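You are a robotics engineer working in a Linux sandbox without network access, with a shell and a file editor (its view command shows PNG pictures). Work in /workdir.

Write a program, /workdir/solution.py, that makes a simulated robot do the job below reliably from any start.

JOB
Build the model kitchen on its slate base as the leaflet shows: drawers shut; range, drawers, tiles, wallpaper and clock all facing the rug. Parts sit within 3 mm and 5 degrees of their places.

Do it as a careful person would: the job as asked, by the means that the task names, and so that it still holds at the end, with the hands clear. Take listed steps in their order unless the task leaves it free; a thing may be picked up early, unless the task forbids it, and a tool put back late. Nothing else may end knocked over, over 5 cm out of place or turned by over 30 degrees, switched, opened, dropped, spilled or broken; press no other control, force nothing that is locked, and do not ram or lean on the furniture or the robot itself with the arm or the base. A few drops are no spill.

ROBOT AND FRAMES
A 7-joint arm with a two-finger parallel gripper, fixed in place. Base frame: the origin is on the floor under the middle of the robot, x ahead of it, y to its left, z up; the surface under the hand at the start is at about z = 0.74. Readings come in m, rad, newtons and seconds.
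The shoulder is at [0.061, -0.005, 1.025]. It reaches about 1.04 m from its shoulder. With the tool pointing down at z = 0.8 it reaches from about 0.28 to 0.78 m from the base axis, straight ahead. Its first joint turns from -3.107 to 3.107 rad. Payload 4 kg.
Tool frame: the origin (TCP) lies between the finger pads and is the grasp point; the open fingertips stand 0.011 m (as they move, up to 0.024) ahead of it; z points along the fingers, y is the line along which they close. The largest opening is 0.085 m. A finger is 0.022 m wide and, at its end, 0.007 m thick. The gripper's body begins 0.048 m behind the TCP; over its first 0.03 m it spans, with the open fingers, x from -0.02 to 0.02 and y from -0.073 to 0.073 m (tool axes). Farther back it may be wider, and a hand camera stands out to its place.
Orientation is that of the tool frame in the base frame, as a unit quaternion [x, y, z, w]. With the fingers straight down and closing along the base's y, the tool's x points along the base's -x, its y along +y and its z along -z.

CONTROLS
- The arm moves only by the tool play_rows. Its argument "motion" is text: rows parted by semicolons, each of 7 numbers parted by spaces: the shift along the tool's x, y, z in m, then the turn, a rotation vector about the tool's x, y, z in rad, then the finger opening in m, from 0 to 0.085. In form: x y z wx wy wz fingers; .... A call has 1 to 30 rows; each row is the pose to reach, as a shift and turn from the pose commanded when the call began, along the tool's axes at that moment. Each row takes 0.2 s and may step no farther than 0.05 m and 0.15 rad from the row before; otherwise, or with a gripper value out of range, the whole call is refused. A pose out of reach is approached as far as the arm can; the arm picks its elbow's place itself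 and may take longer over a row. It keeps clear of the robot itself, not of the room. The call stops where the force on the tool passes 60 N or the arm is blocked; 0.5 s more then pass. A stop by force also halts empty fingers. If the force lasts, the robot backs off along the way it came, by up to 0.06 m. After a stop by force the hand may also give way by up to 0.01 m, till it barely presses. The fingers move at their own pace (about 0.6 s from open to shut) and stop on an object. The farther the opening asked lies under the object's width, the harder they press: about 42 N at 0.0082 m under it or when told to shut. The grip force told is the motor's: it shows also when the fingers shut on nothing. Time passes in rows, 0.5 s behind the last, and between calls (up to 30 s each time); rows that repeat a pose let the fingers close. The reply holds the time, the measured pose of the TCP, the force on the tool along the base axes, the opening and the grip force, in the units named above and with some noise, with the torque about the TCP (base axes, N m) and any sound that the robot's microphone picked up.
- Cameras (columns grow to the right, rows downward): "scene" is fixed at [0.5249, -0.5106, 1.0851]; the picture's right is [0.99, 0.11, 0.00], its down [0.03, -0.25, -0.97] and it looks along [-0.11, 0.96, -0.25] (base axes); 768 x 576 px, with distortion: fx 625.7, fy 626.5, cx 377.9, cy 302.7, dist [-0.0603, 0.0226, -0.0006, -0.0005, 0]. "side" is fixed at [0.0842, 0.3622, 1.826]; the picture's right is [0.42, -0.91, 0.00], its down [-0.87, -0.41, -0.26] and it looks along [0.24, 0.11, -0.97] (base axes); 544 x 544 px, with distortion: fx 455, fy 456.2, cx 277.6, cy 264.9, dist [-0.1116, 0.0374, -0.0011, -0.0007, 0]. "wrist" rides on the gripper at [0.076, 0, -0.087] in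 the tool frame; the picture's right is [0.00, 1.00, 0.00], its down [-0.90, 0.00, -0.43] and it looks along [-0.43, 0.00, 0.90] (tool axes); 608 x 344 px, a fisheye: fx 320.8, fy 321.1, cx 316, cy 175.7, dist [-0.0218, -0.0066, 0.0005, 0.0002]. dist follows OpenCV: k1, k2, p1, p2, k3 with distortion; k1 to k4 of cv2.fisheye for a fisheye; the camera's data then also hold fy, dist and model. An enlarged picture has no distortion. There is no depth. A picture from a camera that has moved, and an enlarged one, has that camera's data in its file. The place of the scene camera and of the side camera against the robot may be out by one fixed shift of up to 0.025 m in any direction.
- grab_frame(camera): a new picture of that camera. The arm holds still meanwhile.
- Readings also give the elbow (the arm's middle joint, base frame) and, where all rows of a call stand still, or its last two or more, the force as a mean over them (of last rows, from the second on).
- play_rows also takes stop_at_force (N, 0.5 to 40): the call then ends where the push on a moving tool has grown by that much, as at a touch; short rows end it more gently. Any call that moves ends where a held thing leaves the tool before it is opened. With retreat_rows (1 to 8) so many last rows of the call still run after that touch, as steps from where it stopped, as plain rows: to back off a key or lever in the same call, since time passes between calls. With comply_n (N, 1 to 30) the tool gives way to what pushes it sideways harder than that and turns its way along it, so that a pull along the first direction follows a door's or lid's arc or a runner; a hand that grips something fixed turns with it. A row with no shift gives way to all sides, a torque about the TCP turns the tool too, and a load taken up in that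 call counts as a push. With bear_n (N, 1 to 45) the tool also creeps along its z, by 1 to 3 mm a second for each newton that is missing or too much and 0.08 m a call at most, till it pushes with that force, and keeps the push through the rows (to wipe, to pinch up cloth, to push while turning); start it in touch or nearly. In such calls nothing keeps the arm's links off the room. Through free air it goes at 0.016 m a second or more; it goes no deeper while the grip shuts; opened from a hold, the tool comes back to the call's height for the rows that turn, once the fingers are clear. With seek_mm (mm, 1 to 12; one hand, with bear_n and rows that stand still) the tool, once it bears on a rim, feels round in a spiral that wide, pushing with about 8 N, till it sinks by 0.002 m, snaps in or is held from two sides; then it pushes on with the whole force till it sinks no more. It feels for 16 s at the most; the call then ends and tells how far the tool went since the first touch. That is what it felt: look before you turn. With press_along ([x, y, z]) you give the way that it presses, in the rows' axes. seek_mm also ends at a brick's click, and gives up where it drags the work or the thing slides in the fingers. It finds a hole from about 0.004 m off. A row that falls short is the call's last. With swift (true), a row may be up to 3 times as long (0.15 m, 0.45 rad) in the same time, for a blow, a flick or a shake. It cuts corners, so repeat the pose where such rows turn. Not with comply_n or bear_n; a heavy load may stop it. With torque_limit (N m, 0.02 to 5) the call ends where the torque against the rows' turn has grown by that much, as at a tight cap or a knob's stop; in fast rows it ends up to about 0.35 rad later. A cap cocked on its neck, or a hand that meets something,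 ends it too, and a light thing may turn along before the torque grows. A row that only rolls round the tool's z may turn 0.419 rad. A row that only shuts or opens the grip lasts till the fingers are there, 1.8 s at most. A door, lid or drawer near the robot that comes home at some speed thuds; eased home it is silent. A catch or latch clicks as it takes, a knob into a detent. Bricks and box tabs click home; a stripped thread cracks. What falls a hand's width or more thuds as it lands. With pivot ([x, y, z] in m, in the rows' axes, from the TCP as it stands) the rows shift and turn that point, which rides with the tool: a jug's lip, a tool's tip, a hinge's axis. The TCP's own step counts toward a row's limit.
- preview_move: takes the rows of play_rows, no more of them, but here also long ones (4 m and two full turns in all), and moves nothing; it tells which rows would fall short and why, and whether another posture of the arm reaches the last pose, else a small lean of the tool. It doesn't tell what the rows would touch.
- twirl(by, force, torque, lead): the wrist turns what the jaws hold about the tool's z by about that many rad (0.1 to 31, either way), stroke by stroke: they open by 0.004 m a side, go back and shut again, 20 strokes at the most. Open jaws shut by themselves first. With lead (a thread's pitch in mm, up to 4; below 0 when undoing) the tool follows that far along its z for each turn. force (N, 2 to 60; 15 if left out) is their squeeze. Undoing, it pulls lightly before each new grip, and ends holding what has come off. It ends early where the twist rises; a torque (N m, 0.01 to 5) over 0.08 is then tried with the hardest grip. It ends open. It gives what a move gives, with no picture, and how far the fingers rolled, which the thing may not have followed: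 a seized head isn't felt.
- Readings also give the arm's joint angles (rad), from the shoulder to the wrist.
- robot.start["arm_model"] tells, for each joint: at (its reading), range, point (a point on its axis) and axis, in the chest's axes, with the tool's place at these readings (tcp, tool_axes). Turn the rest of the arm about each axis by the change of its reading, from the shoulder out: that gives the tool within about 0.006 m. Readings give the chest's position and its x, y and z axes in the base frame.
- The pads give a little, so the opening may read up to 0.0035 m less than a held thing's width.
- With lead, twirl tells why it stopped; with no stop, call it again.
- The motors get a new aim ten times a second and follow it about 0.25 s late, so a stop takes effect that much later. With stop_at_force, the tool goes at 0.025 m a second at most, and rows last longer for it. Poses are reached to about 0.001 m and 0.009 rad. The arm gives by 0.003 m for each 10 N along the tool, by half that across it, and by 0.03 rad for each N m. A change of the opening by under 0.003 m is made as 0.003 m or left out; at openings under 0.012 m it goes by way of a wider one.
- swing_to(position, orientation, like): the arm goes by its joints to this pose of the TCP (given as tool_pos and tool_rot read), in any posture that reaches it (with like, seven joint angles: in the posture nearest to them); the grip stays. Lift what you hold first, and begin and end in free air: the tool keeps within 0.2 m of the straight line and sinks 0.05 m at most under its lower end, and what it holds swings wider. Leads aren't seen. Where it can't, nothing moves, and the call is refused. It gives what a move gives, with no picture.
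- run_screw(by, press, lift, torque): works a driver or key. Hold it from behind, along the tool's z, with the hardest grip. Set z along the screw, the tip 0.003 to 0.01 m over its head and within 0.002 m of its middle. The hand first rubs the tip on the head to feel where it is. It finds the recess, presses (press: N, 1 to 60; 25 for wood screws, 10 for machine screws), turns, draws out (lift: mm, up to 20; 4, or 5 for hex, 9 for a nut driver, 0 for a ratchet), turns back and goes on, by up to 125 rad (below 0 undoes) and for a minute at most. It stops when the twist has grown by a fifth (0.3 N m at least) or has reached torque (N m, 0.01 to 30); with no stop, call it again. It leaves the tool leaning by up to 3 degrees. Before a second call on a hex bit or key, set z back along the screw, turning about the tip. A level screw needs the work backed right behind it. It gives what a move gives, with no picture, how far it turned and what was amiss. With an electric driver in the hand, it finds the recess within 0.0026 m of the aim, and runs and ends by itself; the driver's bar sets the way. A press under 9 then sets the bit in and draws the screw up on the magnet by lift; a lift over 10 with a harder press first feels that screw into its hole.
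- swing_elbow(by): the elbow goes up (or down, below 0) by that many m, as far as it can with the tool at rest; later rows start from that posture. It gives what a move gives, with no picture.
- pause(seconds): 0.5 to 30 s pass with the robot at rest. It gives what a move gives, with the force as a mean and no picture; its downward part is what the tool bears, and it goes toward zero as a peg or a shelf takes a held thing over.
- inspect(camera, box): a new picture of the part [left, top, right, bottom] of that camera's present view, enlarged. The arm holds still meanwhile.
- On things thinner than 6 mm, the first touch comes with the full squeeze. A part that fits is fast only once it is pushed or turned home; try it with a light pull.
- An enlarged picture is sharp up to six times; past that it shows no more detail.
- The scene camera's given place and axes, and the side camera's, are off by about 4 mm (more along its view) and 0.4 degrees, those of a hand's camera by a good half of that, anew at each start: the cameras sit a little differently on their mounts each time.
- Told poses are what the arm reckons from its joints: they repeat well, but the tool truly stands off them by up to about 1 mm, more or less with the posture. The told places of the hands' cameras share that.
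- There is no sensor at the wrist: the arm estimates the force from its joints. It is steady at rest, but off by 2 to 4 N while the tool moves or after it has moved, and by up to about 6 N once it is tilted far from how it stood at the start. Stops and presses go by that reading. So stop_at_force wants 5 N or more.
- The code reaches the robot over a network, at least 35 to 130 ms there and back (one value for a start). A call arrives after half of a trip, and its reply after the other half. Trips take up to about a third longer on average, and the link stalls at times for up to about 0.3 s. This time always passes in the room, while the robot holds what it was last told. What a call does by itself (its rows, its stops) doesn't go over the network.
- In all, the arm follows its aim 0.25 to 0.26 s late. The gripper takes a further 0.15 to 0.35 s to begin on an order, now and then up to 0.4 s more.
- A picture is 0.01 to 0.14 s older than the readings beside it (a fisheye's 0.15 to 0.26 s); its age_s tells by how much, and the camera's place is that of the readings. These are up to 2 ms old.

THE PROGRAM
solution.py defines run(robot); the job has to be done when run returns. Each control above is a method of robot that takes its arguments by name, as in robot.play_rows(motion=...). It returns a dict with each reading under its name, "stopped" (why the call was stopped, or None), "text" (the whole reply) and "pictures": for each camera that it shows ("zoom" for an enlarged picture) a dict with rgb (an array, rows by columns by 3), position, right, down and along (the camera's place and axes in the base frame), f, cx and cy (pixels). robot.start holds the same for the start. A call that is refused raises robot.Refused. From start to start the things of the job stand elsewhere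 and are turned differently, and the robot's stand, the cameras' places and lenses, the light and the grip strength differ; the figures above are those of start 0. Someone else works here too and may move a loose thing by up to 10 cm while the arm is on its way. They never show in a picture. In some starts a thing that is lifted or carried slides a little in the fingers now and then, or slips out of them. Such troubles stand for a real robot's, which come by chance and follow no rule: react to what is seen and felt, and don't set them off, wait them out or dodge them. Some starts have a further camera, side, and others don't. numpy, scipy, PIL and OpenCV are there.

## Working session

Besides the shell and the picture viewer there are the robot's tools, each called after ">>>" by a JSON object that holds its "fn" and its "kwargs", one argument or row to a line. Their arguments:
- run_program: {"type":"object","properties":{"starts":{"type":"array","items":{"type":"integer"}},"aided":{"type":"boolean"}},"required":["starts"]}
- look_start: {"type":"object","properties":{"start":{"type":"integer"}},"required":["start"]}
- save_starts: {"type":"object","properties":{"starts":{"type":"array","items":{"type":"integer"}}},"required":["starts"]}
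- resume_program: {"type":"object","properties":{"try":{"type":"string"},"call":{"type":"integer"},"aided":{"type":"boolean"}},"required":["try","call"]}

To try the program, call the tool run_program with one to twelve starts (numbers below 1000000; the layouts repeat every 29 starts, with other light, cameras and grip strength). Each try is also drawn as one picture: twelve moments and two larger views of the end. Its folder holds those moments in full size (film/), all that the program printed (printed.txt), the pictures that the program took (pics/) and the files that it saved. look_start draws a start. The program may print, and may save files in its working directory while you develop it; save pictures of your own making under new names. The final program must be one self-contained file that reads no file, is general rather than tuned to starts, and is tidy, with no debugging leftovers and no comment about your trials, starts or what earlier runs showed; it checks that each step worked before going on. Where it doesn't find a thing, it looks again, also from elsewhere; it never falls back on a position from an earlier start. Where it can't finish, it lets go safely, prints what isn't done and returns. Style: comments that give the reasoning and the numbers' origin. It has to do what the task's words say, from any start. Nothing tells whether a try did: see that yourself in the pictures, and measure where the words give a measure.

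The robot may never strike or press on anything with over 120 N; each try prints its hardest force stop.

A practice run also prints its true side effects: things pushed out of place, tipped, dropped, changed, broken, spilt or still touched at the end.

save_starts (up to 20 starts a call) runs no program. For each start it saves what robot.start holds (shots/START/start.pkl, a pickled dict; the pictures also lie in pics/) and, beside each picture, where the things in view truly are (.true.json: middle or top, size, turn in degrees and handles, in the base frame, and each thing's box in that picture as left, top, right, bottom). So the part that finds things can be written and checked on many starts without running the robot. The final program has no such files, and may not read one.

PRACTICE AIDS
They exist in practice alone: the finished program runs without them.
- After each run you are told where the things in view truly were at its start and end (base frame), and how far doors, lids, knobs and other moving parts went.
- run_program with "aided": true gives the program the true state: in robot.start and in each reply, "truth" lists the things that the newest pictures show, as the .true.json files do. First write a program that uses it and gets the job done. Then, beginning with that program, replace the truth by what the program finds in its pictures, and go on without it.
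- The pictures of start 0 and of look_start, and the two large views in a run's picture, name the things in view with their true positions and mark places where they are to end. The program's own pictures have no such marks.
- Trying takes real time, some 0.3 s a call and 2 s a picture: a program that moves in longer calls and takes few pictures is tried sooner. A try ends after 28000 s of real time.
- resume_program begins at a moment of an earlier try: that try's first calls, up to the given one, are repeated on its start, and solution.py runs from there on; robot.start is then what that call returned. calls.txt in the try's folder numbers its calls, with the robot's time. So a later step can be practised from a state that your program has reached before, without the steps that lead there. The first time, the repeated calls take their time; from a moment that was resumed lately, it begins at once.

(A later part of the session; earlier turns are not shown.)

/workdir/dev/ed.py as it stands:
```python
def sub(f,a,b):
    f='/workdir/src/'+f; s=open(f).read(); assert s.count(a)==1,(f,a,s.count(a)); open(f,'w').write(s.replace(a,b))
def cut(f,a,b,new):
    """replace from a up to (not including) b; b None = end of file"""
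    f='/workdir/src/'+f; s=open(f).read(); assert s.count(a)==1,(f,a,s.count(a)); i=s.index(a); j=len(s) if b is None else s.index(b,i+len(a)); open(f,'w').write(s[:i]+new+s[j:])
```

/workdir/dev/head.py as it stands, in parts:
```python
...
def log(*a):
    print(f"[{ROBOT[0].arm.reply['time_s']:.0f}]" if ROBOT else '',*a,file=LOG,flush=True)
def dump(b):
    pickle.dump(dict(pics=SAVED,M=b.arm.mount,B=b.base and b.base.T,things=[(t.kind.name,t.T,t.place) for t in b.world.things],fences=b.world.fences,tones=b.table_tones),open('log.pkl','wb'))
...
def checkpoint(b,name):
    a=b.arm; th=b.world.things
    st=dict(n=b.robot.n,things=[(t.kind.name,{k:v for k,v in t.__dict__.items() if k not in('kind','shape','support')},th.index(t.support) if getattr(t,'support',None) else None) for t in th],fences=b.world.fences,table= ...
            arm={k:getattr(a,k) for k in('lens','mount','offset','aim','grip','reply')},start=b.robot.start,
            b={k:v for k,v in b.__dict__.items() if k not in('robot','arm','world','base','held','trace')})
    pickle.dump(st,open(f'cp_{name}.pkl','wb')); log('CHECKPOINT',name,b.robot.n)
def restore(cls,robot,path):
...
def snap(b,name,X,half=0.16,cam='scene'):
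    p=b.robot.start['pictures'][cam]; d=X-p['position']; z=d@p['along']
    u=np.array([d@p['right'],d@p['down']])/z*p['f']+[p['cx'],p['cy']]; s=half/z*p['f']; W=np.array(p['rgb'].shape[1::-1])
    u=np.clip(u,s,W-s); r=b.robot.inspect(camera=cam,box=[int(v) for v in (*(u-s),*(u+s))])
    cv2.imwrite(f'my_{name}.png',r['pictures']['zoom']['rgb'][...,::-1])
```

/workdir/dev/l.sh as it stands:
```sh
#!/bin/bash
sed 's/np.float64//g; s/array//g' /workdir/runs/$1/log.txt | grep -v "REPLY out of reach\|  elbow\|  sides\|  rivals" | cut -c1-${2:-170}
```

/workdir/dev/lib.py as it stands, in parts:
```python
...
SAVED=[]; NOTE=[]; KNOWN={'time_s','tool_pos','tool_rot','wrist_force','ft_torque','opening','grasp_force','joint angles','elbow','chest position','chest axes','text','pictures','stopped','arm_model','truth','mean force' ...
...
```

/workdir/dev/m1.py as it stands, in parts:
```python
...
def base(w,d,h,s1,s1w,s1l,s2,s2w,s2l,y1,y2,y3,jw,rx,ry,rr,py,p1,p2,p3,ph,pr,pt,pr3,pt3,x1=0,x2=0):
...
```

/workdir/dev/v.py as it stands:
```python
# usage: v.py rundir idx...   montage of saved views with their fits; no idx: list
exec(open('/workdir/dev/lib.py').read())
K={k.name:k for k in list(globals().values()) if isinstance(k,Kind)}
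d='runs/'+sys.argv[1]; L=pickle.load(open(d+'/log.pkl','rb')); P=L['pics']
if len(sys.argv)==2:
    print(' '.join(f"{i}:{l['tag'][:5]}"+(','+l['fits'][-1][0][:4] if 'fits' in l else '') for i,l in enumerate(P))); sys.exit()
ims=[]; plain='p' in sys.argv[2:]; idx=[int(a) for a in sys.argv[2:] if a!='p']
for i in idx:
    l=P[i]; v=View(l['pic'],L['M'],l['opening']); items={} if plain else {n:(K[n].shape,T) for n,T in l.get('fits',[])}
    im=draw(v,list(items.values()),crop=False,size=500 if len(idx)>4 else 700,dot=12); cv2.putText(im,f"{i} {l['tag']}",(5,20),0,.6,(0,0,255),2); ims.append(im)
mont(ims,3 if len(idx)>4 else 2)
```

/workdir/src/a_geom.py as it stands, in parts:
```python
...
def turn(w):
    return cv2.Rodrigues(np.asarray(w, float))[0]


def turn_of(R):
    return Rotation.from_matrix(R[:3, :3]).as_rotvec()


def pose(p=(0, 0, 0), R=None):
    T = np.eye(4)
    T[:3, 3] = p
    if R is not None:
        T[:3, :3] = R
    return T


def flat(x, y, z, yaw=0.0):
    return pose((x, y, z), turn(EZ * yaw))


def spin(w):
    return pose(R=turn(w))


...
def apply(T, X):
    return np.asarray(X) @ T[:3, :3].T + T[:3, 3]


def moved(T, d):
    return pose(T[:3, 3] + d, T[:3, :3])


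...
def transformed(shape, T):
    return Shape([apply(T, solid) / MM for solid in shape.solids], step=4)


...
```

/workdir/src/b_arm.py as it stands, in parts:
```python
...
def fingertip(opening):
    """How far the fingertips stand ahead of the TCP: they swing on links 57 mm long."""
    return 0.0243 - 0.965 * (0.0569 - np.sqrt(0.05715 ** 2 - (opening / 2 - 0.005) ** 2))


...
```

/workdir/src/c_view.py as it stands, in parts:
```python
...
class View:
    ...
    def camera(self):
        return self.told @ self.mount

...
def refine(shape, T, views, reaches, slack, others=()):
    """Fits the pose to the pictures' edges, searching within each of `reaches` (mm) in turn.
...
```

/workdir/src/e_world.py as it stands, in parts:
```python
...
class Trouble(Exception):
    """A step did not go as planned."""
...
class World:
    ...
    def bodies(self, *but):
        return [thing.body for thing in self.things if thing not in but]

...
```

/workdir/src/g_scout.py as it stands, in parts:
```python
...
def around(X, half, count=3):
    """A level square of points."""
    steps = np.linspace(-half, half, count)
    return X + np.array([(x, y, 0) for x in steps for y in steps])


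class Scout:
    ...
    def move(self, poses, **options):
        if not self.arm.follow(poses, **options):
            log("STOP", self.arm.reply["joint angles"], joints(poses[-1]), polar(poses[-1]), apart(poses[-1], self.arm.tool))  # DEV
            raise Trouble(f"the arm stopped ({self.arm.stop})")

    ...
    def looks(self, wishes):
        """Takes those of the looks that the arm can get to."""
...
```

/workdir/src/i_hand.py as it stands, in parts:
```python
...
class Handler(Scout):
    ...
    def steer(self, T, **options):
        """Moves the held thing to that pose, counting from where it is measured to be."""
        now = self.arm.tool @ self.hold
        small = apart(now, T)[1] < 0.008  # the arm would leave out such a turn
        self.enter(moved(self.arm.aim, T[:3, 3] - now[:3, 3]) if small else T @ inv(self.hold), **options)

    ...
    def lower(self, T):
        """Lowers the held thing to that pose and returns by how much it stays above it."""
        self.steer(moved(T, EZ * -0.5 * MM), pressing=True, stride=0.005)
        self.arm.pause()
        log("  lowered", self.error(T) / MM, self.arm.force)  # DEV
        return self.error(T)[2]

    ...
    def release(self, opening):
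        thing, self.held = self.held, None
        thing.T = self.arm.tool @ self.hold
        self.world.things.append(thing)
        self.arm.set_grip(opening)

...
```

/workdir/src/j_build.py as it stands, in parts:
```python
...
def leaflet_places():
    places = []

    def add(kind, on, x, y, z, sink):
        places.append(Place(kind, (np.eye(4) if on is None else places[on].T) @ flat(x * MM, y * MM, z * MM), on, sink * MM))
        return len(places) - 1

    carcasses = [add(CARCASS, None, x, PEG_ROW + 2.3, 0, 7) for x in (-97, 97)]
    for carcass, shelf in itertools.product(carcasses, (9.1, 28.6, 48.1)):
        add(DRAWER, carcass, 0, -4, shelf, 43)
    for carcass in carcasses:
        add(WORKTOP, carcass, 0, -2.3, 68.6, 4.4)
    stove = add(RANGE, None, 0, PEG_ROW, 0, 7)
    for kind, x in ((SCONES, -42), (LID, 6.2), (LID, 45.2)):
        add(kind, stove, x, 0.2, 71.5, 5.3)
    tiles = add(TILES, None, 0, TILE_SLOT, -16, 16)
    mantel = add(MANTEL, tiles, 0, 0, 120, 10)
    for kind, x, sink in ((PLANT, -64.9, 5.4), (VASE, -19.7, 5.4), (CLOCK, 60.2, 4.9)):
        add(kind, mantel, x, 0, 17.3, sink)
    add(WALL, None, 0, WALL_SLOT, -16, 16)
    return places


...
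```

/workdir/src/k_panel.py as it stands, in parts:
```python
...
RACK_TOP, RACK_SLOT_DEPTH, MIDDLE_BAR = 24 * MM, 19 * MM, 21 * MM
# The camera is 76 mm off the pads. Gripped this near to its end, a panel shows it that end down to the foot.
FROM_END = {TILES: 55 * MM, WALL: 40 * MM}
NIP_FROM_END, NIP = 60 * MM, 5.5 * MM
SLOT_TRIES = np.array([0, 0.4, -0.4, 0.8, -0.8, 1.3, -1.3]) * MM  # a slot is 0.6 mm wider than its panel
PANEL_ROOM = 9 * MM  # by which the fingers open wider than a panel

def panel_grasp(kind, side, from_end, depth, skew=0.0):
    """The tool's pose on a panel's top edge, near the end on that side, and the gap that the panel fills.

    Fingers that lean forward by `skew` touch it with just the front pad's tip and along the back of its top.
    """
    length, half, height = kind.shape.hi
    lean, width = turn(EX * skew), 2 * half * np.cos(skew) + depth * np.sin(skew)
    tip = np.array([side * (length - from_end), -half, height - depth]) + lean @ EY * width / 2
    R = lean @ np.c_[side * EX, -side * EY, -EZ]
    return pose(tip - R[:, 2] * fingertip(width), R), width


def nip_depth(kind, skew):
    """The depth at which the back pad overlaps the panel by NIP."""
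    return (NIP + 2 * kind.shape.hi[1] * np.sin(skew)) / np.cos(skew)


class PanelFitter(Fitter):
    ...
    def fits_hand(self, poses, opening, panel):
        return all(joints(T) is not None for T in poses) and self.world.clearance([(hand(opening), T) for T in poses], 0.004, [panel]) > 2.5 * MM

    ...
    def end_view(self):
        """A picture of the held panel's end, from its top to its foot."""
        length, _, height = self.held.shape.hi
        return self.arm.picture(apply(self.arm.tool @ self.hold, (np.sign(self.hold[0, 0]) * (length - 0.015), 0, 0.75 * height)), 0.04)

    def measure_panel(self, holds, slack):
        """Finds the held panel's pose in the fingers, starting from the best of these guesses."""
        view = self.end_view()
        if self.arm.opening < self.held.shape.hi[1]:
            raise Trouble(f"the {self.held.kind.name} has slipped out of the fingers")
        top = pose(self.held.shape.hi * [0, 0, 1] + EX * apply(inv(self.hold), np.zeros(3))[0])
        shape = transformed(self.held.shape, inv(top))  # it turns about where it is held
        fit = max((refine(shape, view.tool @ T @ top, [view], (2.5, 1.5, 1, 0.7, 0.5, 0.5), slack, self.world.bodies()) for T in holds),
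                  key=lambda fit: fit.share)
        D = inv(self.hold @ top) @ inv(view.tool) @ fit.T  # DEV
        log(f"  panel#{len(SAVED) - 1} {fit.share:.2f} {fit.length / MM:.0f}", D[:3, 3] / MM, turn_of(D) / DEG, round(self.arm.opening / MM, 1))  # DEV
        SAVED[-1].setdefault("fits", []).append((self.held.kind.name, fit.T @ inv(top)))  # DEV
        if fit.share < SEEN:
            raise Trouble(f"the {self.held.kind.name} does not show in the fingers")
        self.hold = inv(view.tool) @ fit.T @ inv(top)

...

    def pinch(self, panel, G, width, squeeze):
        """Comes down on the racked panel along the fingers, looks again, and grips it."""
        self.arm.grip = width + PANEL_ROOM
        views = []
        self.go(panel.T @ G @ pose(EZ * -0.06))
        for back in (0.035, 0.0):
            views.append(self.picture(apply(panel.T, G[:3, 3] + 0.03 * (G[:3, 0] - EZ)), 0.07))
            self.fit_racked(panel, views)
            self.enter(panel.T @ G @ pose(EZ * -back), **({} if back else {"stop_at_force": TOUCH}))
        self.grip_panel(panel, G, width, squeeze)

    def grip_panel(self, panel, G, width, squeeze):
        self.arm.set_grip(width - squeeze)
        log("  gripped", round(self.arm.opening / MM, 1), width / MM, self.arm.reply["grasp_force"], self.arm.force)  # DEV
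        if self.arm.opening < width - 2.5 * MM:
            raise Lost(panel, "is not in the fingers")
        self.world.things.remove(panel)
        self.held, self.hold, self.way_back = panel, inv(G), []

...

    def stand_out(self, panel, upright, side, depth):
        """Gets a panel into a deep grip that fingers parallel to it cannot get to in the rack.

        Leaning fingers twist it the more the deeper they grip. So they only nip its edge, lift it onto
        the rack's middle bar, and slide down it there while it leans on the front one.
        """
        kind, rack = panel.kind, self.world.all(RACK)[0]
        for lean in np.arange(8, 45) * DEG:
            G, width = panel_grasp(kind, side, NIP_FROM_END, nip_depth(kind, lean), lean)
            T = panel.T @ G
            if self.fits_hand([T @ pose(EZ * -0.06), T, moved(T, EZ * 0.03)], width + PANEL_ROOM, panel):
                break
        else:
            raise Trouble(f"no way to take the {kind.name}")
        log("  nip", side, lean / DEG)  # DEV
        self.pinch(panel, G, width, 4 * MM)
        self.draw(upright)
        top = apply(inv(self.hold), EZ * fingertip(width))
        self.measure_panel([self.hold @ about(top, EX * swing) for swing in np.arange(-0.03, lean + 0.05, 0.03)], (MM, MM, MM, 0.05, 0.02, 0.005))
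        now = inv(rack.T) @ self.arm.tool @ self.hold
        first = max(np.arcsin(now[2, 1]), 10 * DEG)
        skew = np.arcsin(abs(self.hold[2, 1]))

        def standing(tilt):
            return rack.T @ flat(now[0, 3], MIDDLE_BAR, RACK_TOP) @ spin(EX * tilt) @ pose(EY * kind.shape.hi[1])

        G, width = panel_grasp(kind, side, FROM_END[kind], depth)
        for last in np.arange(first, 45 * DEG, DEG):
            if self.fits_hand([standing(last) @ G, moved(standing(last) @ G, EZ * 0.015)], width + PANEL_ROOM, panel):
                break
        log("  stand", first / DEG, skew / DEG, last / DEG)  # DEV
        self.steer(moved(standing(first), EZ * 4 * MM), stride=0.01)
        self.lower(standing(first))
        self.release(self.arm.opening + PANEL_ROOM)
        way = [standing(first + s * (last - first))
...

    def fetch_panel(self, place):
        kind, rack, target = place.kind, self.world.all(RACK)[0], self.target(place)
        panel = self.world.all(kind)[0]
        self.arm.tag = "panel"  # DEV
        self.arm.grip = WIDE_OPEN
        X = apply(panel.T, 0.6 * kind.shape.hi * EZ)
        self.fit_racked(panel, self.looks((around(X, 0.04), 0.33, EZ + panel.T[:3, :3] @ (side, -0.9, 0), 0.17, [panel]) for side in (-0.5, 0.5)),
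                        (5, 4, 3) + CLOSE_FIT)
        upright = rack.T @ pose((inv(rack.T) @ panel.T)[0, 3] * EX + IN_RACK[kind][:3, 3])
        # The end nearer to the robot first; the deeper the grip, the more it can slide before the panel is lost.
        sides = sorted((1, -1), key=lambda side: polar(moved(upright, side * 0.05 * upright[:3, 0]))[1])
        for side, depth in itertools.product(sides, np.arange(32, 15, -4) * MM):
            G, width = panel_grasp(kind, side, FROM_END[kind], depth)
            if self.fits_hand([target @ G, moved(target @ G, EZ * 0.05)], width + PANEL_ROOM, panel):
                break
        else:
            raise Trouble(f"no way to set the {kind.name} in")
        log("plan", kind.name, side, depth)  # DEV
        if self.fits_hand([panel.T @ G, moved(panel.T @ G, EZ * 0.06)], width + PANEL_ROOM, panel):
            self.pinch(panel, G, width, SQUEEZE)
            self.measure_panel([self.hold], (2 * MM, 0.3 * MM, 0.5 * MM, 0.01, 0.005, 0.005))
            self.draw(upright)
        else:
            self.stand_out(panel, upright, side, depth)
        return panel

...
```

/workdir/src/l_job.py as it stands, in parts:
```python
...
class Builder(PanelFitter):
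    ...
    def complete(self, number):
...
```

```bash
cd /workdir && dev/l.sh 029_start3 | sed -n '/BUILT 18/,$p' | head -70
```

```text
[1675] BUILT 18 clock [ 1.34 -1.51  0.  ] 0.1
[1675] CHECKPOINT 18 1384
[1675] === 19 wallpaper wall
[1696]   fit#72 rack 0.51 1754 [ 1.25  1.03 -0.  ] -0.1
[1696]   racked#72 0.65 1582 [ 0.   43.69  4.97] [0.82 0.   0.07]
[1696] plan wallpaper wall 1 0.024
[1696]   nip 1 18.0
[1696] UNFOLD [0.099, 0.831, -1.129, 1.909, -0.312, -0.01, 1.742]
[1708]   fit#73 rack 0.57 969 [-0.55 -0.56 -0.  ] -0.1
[1708]   racked#73 0.77 342 [ 0.05 43.57  4.97] [0.24 0.   0.05]
[1710]   fit#74 rack 0.57 1717 [-0.05  0.15 -0.  ] -0.1
[1710]   racked#74 0.75 684 [ 0.01 43.35  4.97] [0.21 0.   0.19]
[1714]   gripped 8.4 9.147293898948854 28.1 [ 0.25  2.85 -1.55]
[1717]   panel#75 0.89 196 [ 0.29 -1.86 -0.54] [14.9  -0.31 -0.04] 7.2
[1717]   stand 15.137045179915134 3.0981539928813038 15.137045179915134
[1722]   lowered [-1.12  0.63  0.5 ] [0.6  3.45 0.08]
[1727]   gripped 8.1 7.0 36.4 [1.7  3.04 1.01]
[1728]   panel#76 0.41 150 [ 0.5  -0.06 -0.  ] [-0.33 -0.03 -0.01] 8.1
[1728] TROUBLE the wallpaper wall does not show in the fingers
[1729] === 19 wallpaper wall
[1729]   low way (32, (0.002))
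[1740]   panel#77 0.63 115 [ 0.36  0.02 -3.44] [-0.58  7.59  0.06] 6.9
[1742]   fit#78 base 0.63 558 [ 0.1   0.01 -0.  ] 0.0
[1744]   corner [-4.81  8.11 24.01] [-0.    2.    0.06]
[1745]   panel#79 0.68 87 [-0.37 -0.04  0.23] [-0.09  8.07  0.06] 6.9
[1747]   fit#80 base 0.60 1042 [-0.13  0.   -0.  ] 0.0
[1748]   corner [-6.51  0.29 19.64] [ 0.26  2.37 -0.15]
[1749]   panel#81 0.88 62 [ 0.58 -0.04 -2.4 ] [-0.    3.54 -0.02] 7.2
[1751]   fit#82 base 0.56 1247 [-0.06 -0.02 -0.  ] 0.0
[1752]   corner [-5.8  -0.25 18.7 ] [ 0.08  2.34 -0.03]
[1753]   panel#83 0.88 62 [-0.22  0.08  0.26] [0.   1.52 0.04] 7.2
[1754]   fit#84 base 0.58 1407 [-0.01  0.01 -0.  ] 0.0
[1754]   corner [-11.74   0.55  18.18] [ 0.1   3.9  -0.11]
[1757]   feel [0. 0. 0.] [-4.09  0.96  7.05] [-0.64  6.39 12.96]
[1760]   feel [0.28 0.28 0.  ] [-3.34  1.16  6.81] [-1.27  7.56  9.71]
[1764]   feel [-0.28 -0.28 -0.  ] [-1.67 -0.27  6.16] [-1.25  3.38  9.26]
[1767]   feel [0.57 0.57 0.  ] [-2.19  1.32  6.39] [-0.9   7.28 11.27]
[1771]   feel [-0.57 -0.57 -0.  ] [-1.47 -0.29  6.33] [-2.54  5.64 10.54]
[1774]   feel [0.92 0.92 0.  ] [-2.48  1.91  6.68] [-2.81  5.77  8.3 ]
[1778]   feel [-0.92 -0.92 -0.  ] [-1.69 -1.18  6.43] [-4.47  3.12 10.73]
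[1778] TROUBLE the wallpaper wall does not go into its place
[1785] === 19 wallpaper wall
[1785]   low way (10, (0.001))
[1790]   panel#85 0.84 62 [0.06 0.05 0.6 ] [ 0.01 -0.98  0.01] 6.9
[1792]   fit#86 base 0.74 265 [-0.17 -0.25 -0.  ] -0.1
[1795]   corner [-3.53  8.57 23.03] [ 0.28  1.31 -0.14]
[1796]   panel#87 0.82 62 [-0.21 -0.22  0.59] [ 0.    1.03 -0.08] 7.2
[1797]   fit#88 base 0.72 475 [ 0.05  0.   -0.  ] -0.0
[1798]   corner [-6.64  5.26 22.13] [ 0.91  2.34 -0.24]
[1799]   panel#89 0.80 73 [ 0.03 -0.22  0.18] [-0.   -0.3  -0.21] 7.5
[1801]   fit#90 base 0.71 625 [-0.02  0.01 -0.  ] 0.0
[1802]   short None [0.   0.02] [3.8 4.2 1.2]
[1803] STOP [1.014, 0.668, 0.15, 1.199, 0.241, 1.297, -1.754] [ 0.94  0.68  0.    1.19  0.34  1.32 -1.82] [ 0.76  0.56  0.97 -0.33 -0.02 -1.55] ((0.004408869465020031), (
[1803] TROUBLE the arm stopped (short of its aim)
[1807]   short None [0.   0.01] [ 5.6  2.1 -0.8]
[1808] STOP [1.011, 0.696, 0.15, 1.154, 0.236, 1.335, -1.744] [ 0.94  0.69  0.    1.15  0.33  1.35 -1.8 ] [ 0.77  0.57  0.97 -0.32 -0.02 -1.55] ((0.004081114571975615), (
[1808] TROUBLE the arm stopped (short of its aim)
[1810] === 19 wallpaper wall
[1810]   low way (4, (0.001))
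[1813]   panel#91 0.89 62 [0.24 0.26 0.35] [ 0.   -0.67  0.11] 7.2
[1814]   fit#92 base 0.74 190 [-0.32 -0.28 -0.  ] 0.0
[1817]   corner [-2.53  7.07 24.98] [-0.3   0.88 -0.21]
[1818]   panel#93 0.85 66 [-0.14 -0.15  0.36] [-0.01  1.26 -0.02] 7.2
[1820]   fit#94 base 0.57 467 [0.3  0.21 0.  ] -0.0
[1820]   corner [-5.99  2.78 22.51] [ 0.62  2.04 -0.15]
[1822]   panel#95 0.68 78 [ 1.76 -0.51 -5.7 ] [-0.04  5.85 -0.13] 7.5
[1823]   fit#96 base 0.68 531 [-0.02  0.04 -0.  ] 0.0
[1824]   corner [-8.29  1.61 19.94] [ 0.46  2.28 -0.03]
[1825]   panel#97 0.70 77 [ 1.25 -0.34 -5.54] [-0.09  9.37 -0.1 ] 8.1
[1826]   fit#98 base 0.68 654 [-0.01 -0.07  0.  ] 0.0
```

View /workdir/runs/029_start3/film.png

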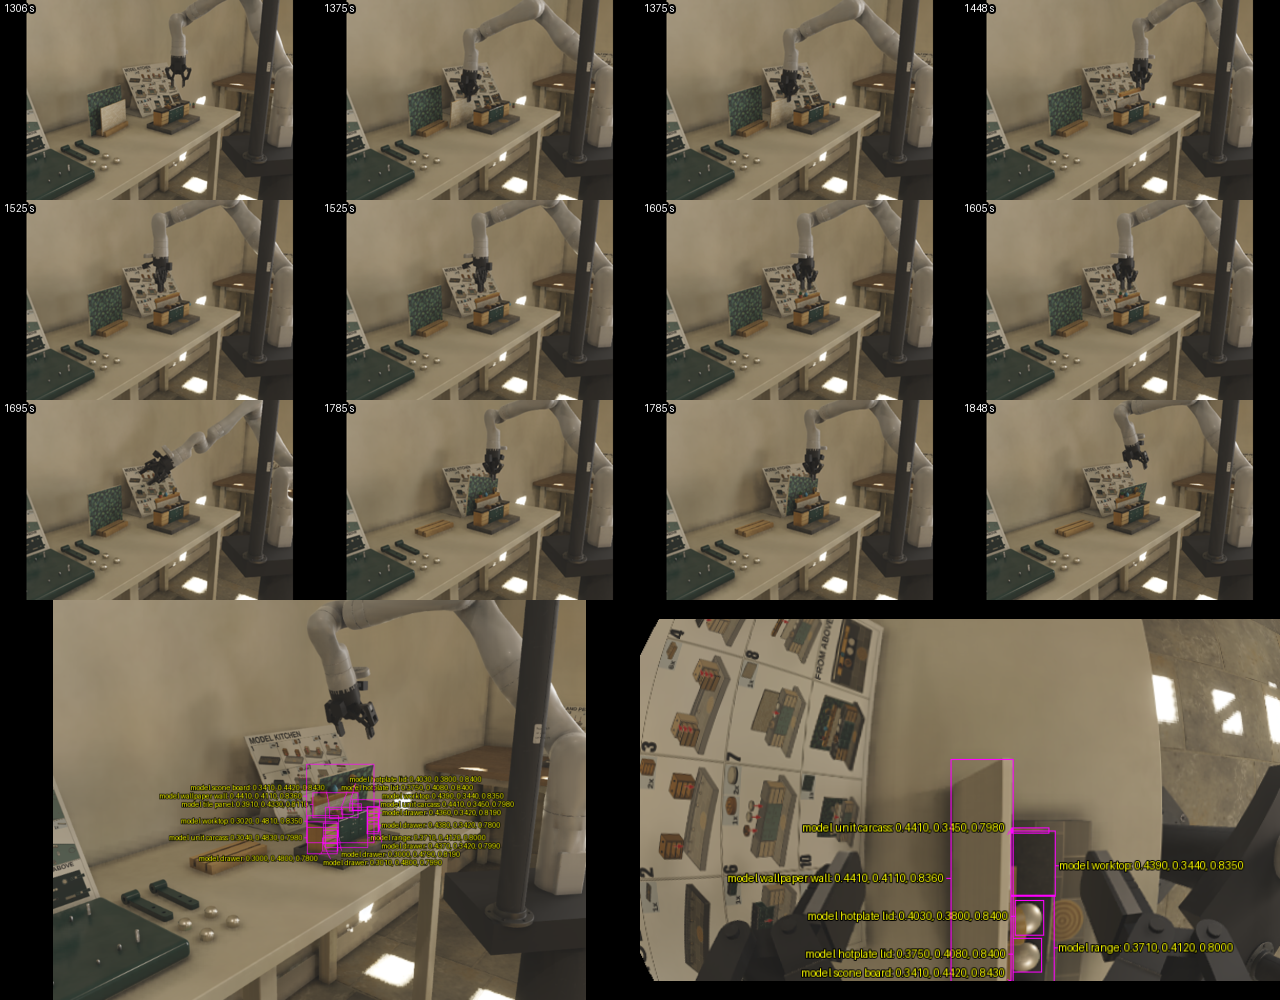

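```bash
cd /workdir; python3 dev/v.py 029_start3 74 75 76 77 79 80
```

```text
(no output)
```

View /workdir/view/a.png

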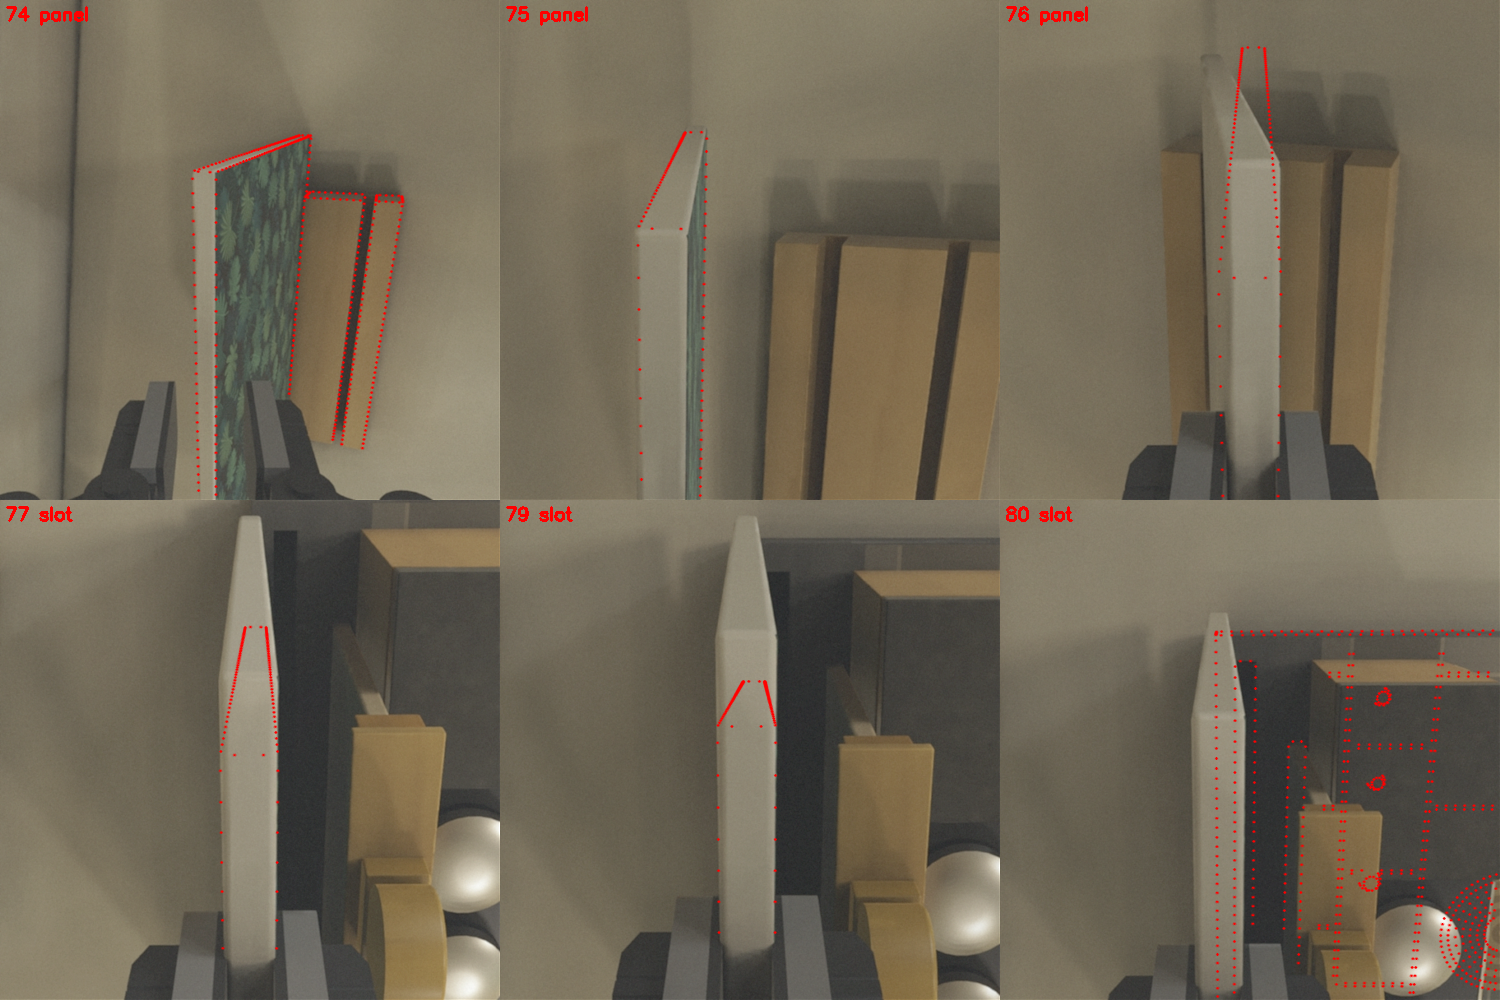

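```bash
cd /workdir; python3 - <<'E'
exec(open('/workdir/dev/ed.py').read())
sub('j_build.py','tiles, 0, 0, 120, 10)','tiles, 0, 0, 122, 8)')
f='k_panel.py'
sub(f,'''FROM_END = {TILES: 55 * MM, WALL: 40 * MM}
NIP_FROM_END, NIP = 60 * MM, 5.5 * MM
''','''FROM_END, NIP = 58 * MM, 5.5 * MM
''')
sub(f,'side, from_end, depth, skew=0.0','side, depth, skew=0.0')
sub(f,'length - from_end','length - FROM_END')
sub(f,'side, NIP_FROM_END, nip_depth(kind, lean), lean)','side, nip_depth(kind, lean), lean)')
s=open('/workdir/src/'+f).read().replace('side, FROM_END[kind], depth)','side, depth)'); open('/workdir/src/'+f,'w').write(s)
cut(f,'    def measure_panel(','    def pinch(','''    def measure_panel(self, shifts=(0,), slides=(0,), leans=(0,), twists=(0,)):
        """Finds the held panel's pose in the fingers. It may have moved by any of these mm and degrees, about where it is held."""
        view = self.end_view()
        if self.arm.opening < self.held.shape.hi[1]:
            raise Trouble(f"the {self.held.kind.name} has slipped out of the fingers")
        grip = pose(apply(inv(self.hold), EZ * (fingertip(self.arm.opening) - 5 * MM)) * [1, 0, 1])
        shape, side = transformed(self.held.shape, inv(grip)), np.sign(self.hold[0, 0])
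        slack = (1.5 * MM, (0.3 + 0.7 * (len(leans) > 1)) * MM, MM, 0.02, 0.02, 0.005)
        guesses = [view.tool @ self.hold @ grip @ pose(np.multiply((x, 0, -z), MM), turn(np.multiply((lean, -side * twist, 0), DEG)))
                   for x, z, lean, twist in itertools.product(shifts, slides, leans, twists)]
        fits = sorted((refine(shape, T, [view], (2.5, 1.2), slack) for T in guesses), key=lambda fit: -fit.evidence)
        fit = max((refine(shape, fit.T, [view], (1, 0.7, 0.5, 0.5), slack) for fit in fits[:12]), key=lambda fit: fit.evidence)
        D = inv(self.hold @ grip) @ inv(view.tool) @ fit.T  # DEV
        log(f"  panel#{len(SAVED) - 1} {fit.share:.2f} {fit.length / MM:.0f}", D[:3, 3] / MM, turn_of(D) / DEG, round(self.arm.opening / MM, 1))  # DEV
        SAVED[-1].setdefault("fits", []).append((self.held.kind.name, fit.T @ inv(grip)))  # DEV
        if fit.share < SEEN:
            raise Trouble(f"the {self.held.kind.name} does not show in the fingers")
        self.hold = inv(view.tool) @ fit.T @ inv(grip)

    def check_panel(self):
        """Its weight turns a panel that slides so that the foot swings towards the camera."""
        self.measure_panel(slides=(0, 3, 6), twists=np.arange(-3, 13, 1.5))

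''')
cut(f,'        top = apply(inv(self.hold), EZ * fingertip(width))','    def fetch_panel(','''        self.measure_panel(leans=np.arange(-2, lean / DEG + 3, 1.5), twists=(0, 2, 4, 6))
        along, skew = (inv(rack.T) @ self.arm.tool @ self.hold)[0, 3], np.arcsin(abs(self.hold[2, 1]))
        slide = [panel_grasp(kind, side, nip_depth(kind, skew) + s * (depth - nip_depth(kind, skew)), (1 - s) ** 2 * skew)[0] for s in np.linspace(0, 1, 8)]
        for lean in np.arange(4, 45) * DEG:  # the more it leans, the harder the sliding finger drags at it
            standing = rack.T @ flat(along, MIDDLE_BAR, RACK_TOP) @ spin(EX * lean) @ pose(EY * kind.shape.hi[1])
            if self.fits_hand([moved(standing @ G, EZ * z) for G in slide[::7] for z in (0, 0.012)], width + PANEL_ROOM, panel):
                break
        log("  stand", lean / DEG, skew / DEG)  # DEV
        self.steer(moved(standing, EZ * 4 * MM), stride=0.01)
        self.lower(standing)
        snap(self, kind.name[:4] + "a", standing[:3, 3] + EZ * 0.1)  # DEV
        self.release(self.arm.opening + PANEL_ROOM)
        snap(self, kind.name[:4] + "b", standing[:3, 3] + EZ * 0.1)  # DEV
        self.move([standing @ G for G in slide])
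        snap(self, kind.name[:4] + "c", standing[:3, 3] + EZ * 0.1)  # DEV
        self.grip_panel(panel, *panel_grasp(kind, side, depth), SQUEEZE)
        self.measure_panel(leans=np.arange(-6, 7, 1.5))  # DEV
        self.move([moved(self.arm.aim, EZ * 0.012)])
        self.measure_panel(shifts=np.arange(-12, 13, 4), twists=(-1.5, 0, 1.5, 3, 4.5, 6))

''')
sub(f,'            self.measure_panel([self.hold], (2 * MM, 0.3 * MM, 0.5 * MM, 0.01, 0.005, 0.005))\n','            self.measure_panel(shifts=(-3, 0, 3))\n')
E
cat > solution.py <<'E'
exec(open('/workdir/dev/head.py').read())
def run(robot):
    b=restore(Builder,robot,'023_start3/cp_13.pkl')
    for t in b.world.things:
        if t is b.base or t.place is not None: t.T=moved(t.T,EZ*0.5*MM)
    if b.world.table is None:
        feet=np.vstack([apply(T,s.corners) for s,T in b.world.bodies()]); b.world.table=ConvexHull(feet[feet[:,2]<TABLE+0.01,:2]).equations
    try:
        for n in range(14,20): b.complete(n); checkpoint(b,str(n))
        b.arm.grip=WIDE_OPEN
        r=b.world.all(RACK)[0]; b.arm.tag='rack'
        b.looks((around(apply(r.T,(x,0.02,0.02)),0.03),0.2,EZ+r.T[:3,:3]@d,0.07,[r]) for x,d in ((0.07,(1,-0.5,0)),(0.07,(1,0.5,0)),(0.07,(0,-1,0)),(-0.07,(0,-1,0)),(-0.07,(-1,-0.5,0)),(0,(0,0,0))))
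        b.arm.tag='audit'; B=b.base.T
        b.looks((around(apply(B,(x,0.02,z)),0.03),0.25,EZ+B[:3,:3]@d,0.09,b.world.things) for x,z,d in ((0.07,0.05,(1,-1.5,0)),(0.05,0.12,(1,-1.5,0)),(0,0.12,(0,-2,0)),(0,0.05,(0,-2,0)),(-0.05,0.12,(-1,-1.5,0)),(-0.07,0.05,(-1,-1.5,0))))
    except: log(traceback.format_exc())
    dump(b)
E
```

```text
(no output)
```

>>> {"fn": "resume_program", "kwargs": {
  "try": "023_start3",
  "call": 1086
}}

```text
start 3: the program ran to its end; ended at 2919 s after 936 calls; force stops 0; side effects: none; picture: runs/030_start3/film.png
truly, at the start (base frame, m): model range middle [0.244, 0.611, 0.778], turned -45.0 degrees; model hotplate lid middle [0.191, 0.514, 0.746], turned -107.0 degrees; model hotplate lid middle [0.177, 0.712, 0.746], turned 141.0 degrees; model scone board middle [0.68, 0.162, 0.749], turned 16.0 degrees; model unit carcass middle [0.036, 0.625, 0.776], turned -74.0 degrees; model worktop middle [0.086, 0.473, 0.744], turned -25.0 degrees; model drawer middle [0.41, 0.183, 0.749], turned 11.0 degrees; model drawer middle [0.495, 0.206, 0.749], turned -40.0 degrees; model drawer middle [0.337, 0.234, 0.749], turned 124.0 degrees; model unit carcass middle [0.141, 0.601, 0.776], turned 173.0 degrees; model worktop middle [0.182, 0.398, 0.744], turned -64.0 degrees; model drawer middle [0.478, 0.127, 0.749], turned -53.0 degrees; model drawer middle [0.548, 0.043, 0.749], turned -128.0 degrees; model drawer middle [0.576, 0.248, 0.749], turned -169.0 degrees; model tile panel middle [0.302, 0.709, 0.81], turned -35.0 degrees; model wallpaper wall middle [0.328, 0.746, 0.843], turned -35.0 degrees
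truly, at the end (base frame, m): model range middle [0.371, 0.412, 0.8], turned -45.0 degrees; model hotplate lid middle [0.375, 0.408, 0.84], turned -107.0 degrees; model hotplate lid middle [0.403, 0.381, 0.84], turned 51.0 degrees; model scone board middle [0.341, 0.443, 0.843], turned 121.0 degrees; model unit carcass middle [0.304, 0.483, 0.798], turned -45.0 degrees; model worktop middle [0.302, 0.482, 0.835], turned -45.0 degrees; model drawer middle [0.438, 0.343, 0.78], turned -45.0 degrees; model drawer middle [0.3, 0.479, 0.819], turned -45.0 degrees; model drawer middle [0.437, 0.342, 0.819], turned -45.0 degrees; model unit carcass middle [0.441, 0.346, 0.798], turned -45.0 degrees; model worktop middle [0.439, 0.344, 0.835], turned -45.0 degrees; model drawer middle [0.437, 0.342, 0.799], turned -45.0 degrees; model drawer middle [0.301, 0.48, 0.78], turned -45.0 degrees; model drawer middle [0.301, 0.48, 0.799], turned -45.0 degrees; model tile panel middle [0.392, 0.434, 0.81], turned -45.0 degrees; model wallpaper wall middle [0.327, 0.745, 0.843], turned -34.0 degrees
```

```bash
cd /workdir && dev/l.sh 030_start3 | grep -v "  fit#\|held#\|low way\|CHECKP" | head -100
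```

```text
[1306] === 14 tile panel
[1327]   racked#1 0.77 1170 [0.17 0.62 5.  ] [-0.08 -0.   -0.06]
[1327] plan tile panel 1 0.028
[1327]   nip 1 9.0
[1349]   racked#2 0.84 251 [-0.24  0.63  5.  ] [-0.08 -0.   -0.08]
[1351]   racked#3 0.79 540 [-0.22  0.65  5.  ] [-0.07  0.   -0.05]
[1354]   gripped 6.3 6.945905176512967 35.9 [2.02 2.84 0.19]
[1358]   panel#4 0.95 227 [-0.08 -0.14 -0.64] [ 5.03 -0.63  0.04] 6.0
[1358]   stand 12.0 3.96858982424926
[1361]   lowered [0.46 0.16 0.1 ] [1.27 3.24 1.12]
[1366]   gripped 6.0 6.0 36.3 [0.73 1.94 2.02]
[1367]   panel#5 0.94 122 [-1.73 -0.04 -0.88] [ 0.08 -0.36  0.02] 6.0
[1369]   panel#6 0.93 128 [-0.18 -0.01 -0.58] [-0.01  0.02  0.03] 6.0
[1381]   panel#7 0.94 126 [0.83 0.   0.01] [-0.11  0.44  0.01] 6.0
[1385]   corner [-2.4   7.48 24.2 ] [-0.18  1.66 -0.01]
[1386]   panel#9 0.96 121 [-0.66 -0.    0.19] [-0.01 -0.36 -0.  ] 6.0
[1388]   corner [-2.98 -0.46 20.66] [-0.19  1.29 -0.  ]
[1389]   panel#11 0.93 126 [ 0.57 -0.01 -0.06] [-0.04  0.28 -0.01] 6.0
[1392]   corner [-3.49  0.17 19.34] [-0.23  1.58 -0.03]
[1393]   panel#13 0.95 122 [-0.71  0.01 -0.04] [ 0.07 -0.39  0.04] 6.0
[1394]   corner [-3.57  0.45 19.52] [-0.19  1.37 -0.09]
[1396]   feel [0. 0. 0.] [0.35 0.46 0.23] [ 2.92 -1.21  0.23]
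[1398]   ease 4 [ 0.53  0.07 -0.65] [-0.21 -0.52  0.02] [ 2.65  2.35 -3.37]
[1400]   ease 7 [ 0.05  0.17 -0.74] [ 0.07 -0.36  0.06] [ 2.33  2.78 -2.41]
[1403]   ease 16 [0.65 0.7  1.2 ] [ 0.09 -0.32  0.06] [-0.39  1.16  3.15]
[1409] BUILT 14 tile panel [ 0.5   0.34 -0.  ] 0.0
[1409] === 15 mantel
[1423] plan mantel 0.63 [80.    0.   26.34] [ 0.  0. -1.] 0.0398 0.0318
[1437]   gripped 19.5 19.8 26.9 [ 0.89  2.32 -1.2 ]
[1457]   feel [0. 0. 0.] [ 0.41 -0.65 -0.9 ] [ 2.88  2.07 -1.9 ]
[1459]   ease 4 [ 0.12 -1.01 -1.01] [-0.32 -0.04  0.21] [ 1.43  2.06 -2.75]
[1461]   ease 7 [ 0.33 -0.59 -0.68] [0.   0.02 0.21] [ 2.75  1.39 -2.75]
[1464]   ease 8 [ 1.27 -0.53  0.08] [-0.03 -0.1   0.21] [0.83 2.99 2.83]
[1470] BUILT 15 mantel [ 0.76 -0.17 -0.  ] 0.3
[1470] === 16 plant
[1492] plan plant 0.28 [ 0.    0.   29.37] [ 0.  0. -1.] 0.039 0.031
[1510]   gripped 18.9 19.0 32.1 [ 2.22  3.19 -0.28]
[1534]   feel [0. 0. 0.] [ 0.   -0.17 -0.6 ] [1.23 3.06 0.8 ]
[1540] TROUBLE the plant did not stay where it was put
[1622] plant 0.33 -> plant 0.44 [-123.72   59.17]
[1774] plant 0.44 -> plant 0.26 [476.22 233.56]
[1781] plant 0.43 -> plant 0.35 [458.97 203.08]
[1781] === 16 plant
[1781] TROUBLE the plant has not been found
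[1880] plant 0.37 -> plant 0.36 [  10.59 -264.81]
[1888] plant 0.36 -> plant 0.36 [-124.13  -59.89]
[1896] plant 0.35 -> plant 0.31 [ -58.54 -206.76]
[2046] plant 0.35 -> plant 0.35 [464.92 195.3 ]
[2056] plant 0.34 -> plant 0.31 [136.28  26.02]
[2056] === 16 plant
[2056] TROUBLE the plant has not been found
[2157] plant 0.41 -> plant 0.40 [  94.86 -207.71]
[2167] plant 0.35 -> plant 0.43 [-123.58   59.12]
[2173] plant 0.34 -> plant 0.37 [-114.39  -66.52]
[2324] plant 0.40 -> plant 0.28 [492.54 239.27]
[2324] === 16 plant
[2324] TROUBLE the plant has not been found
[2443] plant 0.40 -> plant 0.34 [  53.37 -252.5 ]
[2454] plant 0.39 -> plant 0.40 [122.48  60.34]
[2603] plant 0.40 -> plant 0.33 [442.7  198.13]
[2617] plant 0.36 -> plant 0.40 [-113.9    66.39]
[2617] === 16 plant
[2617] TROUBLE the plant has not been found
[2715] plant 0.43 -> plant 0.34 [  35.81 -241.34]
[2733] plant 0.37 -> plant 0.40 [-129.24   17.01]
[2745] plant 0.34 -> plant 0.37 [-110.21   67.77]
[2897] plant 0.45 -> plant 0.31 [449.77 -31.51]
[2905] plant 0.39 -> plant 0.34 [468.9  191.08]
[2919] plant 0.34 -> plant 0.36 [-114.65  -66.04]
[2919] === 16 plant
[2919] TROUBLE the plant has not been found
[2919] Traceback (most recent call last):
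  File "solution.py", line 9, in run
    for n in range(14,20): b.complete(n); checkpoint(b,str(n))
                           ~~~~~~~~~~^^^
  File "/workdir/src/l_job.py", line 58, in complete
    raise Trouble("too many tries")
<run_path>.Trouble: too many tries
```

```bash
cd /workdir && dev/l.sh 030_start3 | sed -n '/=== 16/,/TROUBLE/p' | head -24 | tail -12; python3 dev/v.py 030_start3 41 42 43 28
```

```text
[1510]   fit#35 plant 0.83 62 [-0.2   0.23  0.  ] -0.0
[1511]   low way (43, (0.0))
[1524]   held#36 0.40
[1525]   fit#37 mantel 0.84 653 [ 0.04 -0.01  0.  ] -0.0
[1527]   held#38 0.33
[1529]   fit#39 mantel 0.83 1206 [-0.07  0.01 -0.  ] -0.0
[1531]   held#40 0.29
[1532]   fit#41 mantel 0.82 1738 [0.06 0.   0.  ] -0.0
[1534]   feel [0. 0. 0.] [ 0.   -0.17 -0.6 ] [1.23 3.06 0.8 ]
[1540]   fit#43 plant 0.34 92 [-0.35 -3.17 -0.  ] -0.0
[1540] TROUBLE the plant did not stay where it was put
[1781] === 16 plant
```

View /workdir/view/a.png

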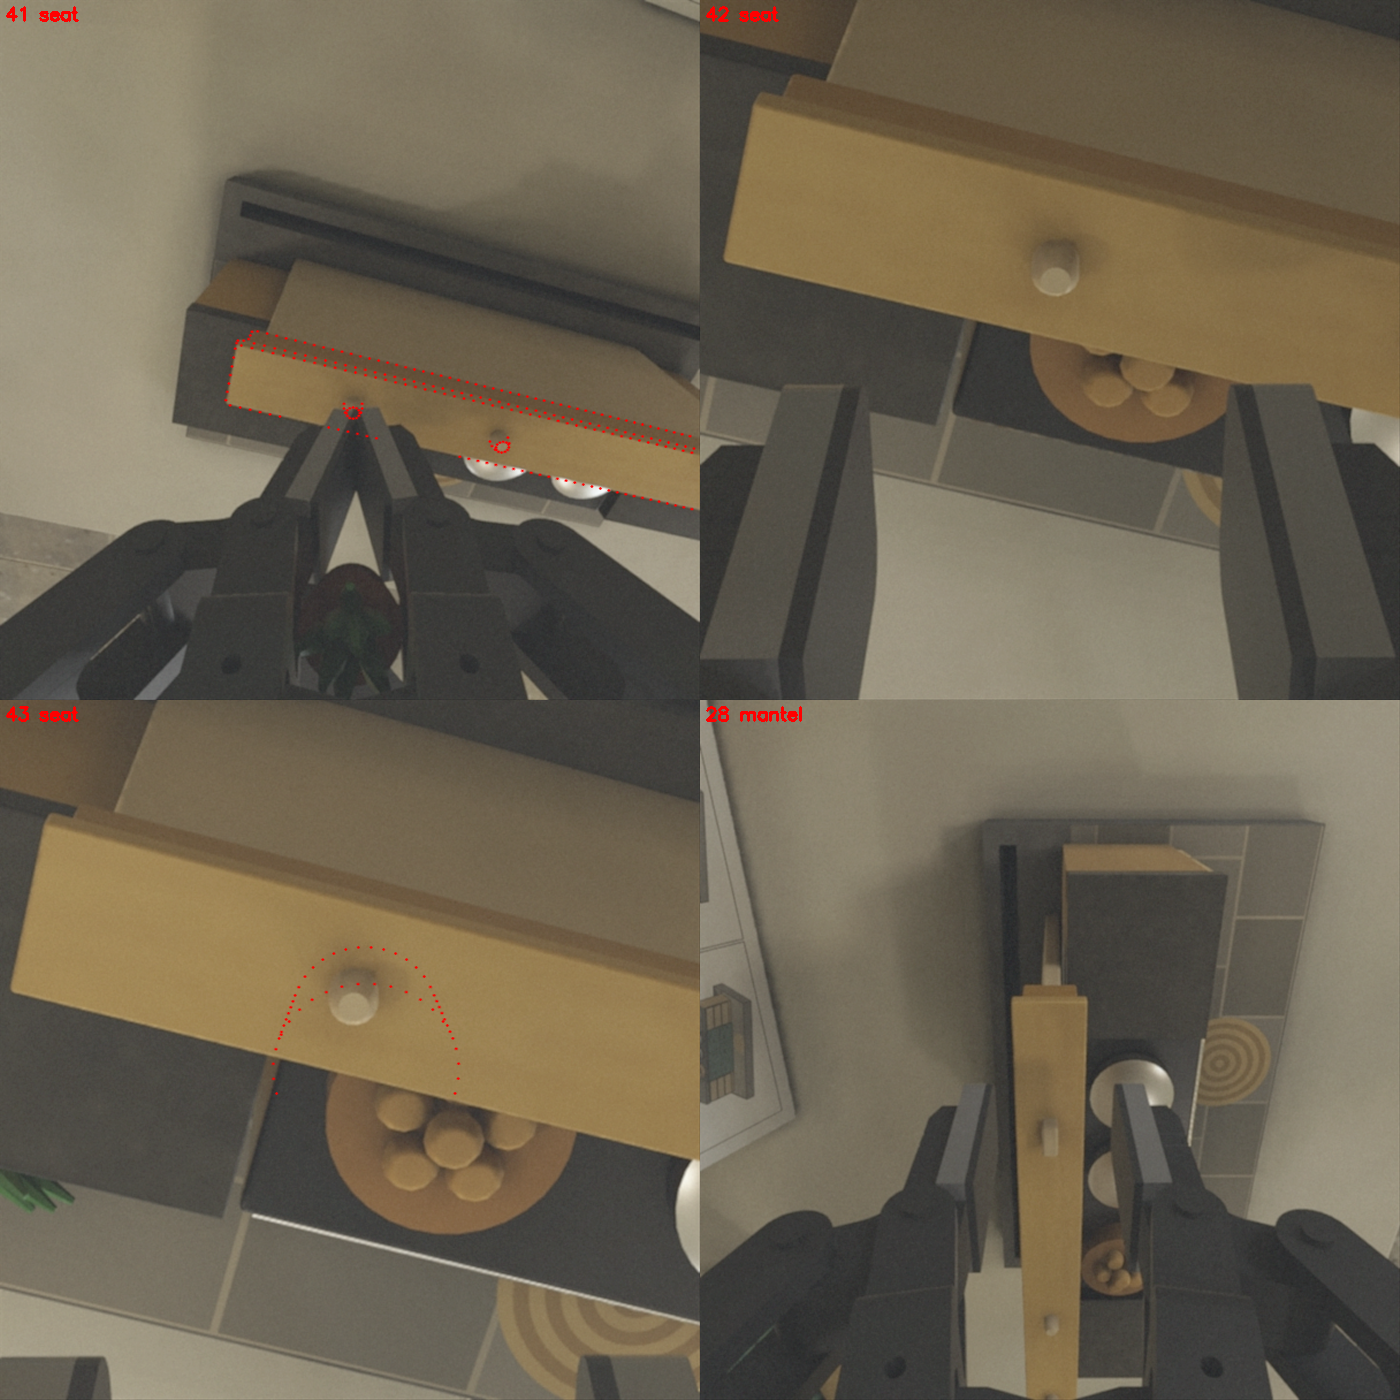

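```bash
cd /workdir && python3 dev/v.py 030_start3 34 35 36 38 40 37 p; grep -n "inspect\|play_rows" runs/030_start3/calls.txt | sed -n '175,200p' | cut -c1-150
```

```text
268:268 396.6 s play_rows
269:269 398.6 s play_rows
271:271 401.8 s play_rows
272:272 403.7 s play_rows
274:274 404.8 s inspect
276:276 406.0 s inspect
277:277 407.1 s play_rows
279:279 408.2 s inspect
281:281 409.4 s inspect
282:282 410.2 s play_rows
284:284 411.4 s inspect
286:286 412.6 s inspect
287:287 413.9 s play_rows
289:289 416.1 s play_rows
290:290 417.3 s play_rows
292:292 418.4 s inspect
293:293 419.4 s play_rows
295:295 420.6 s inspect
296:296 422.9 s play_rows
299:299 425.3 s inspect
300:300 428.7 s play_rows
301:301 433.0 s play_rows
303:303 434.1 s inspect
305:305 436.5 s play_rows
306:306 437.3 s play_rows
307:307 439.5 s play_rows
```

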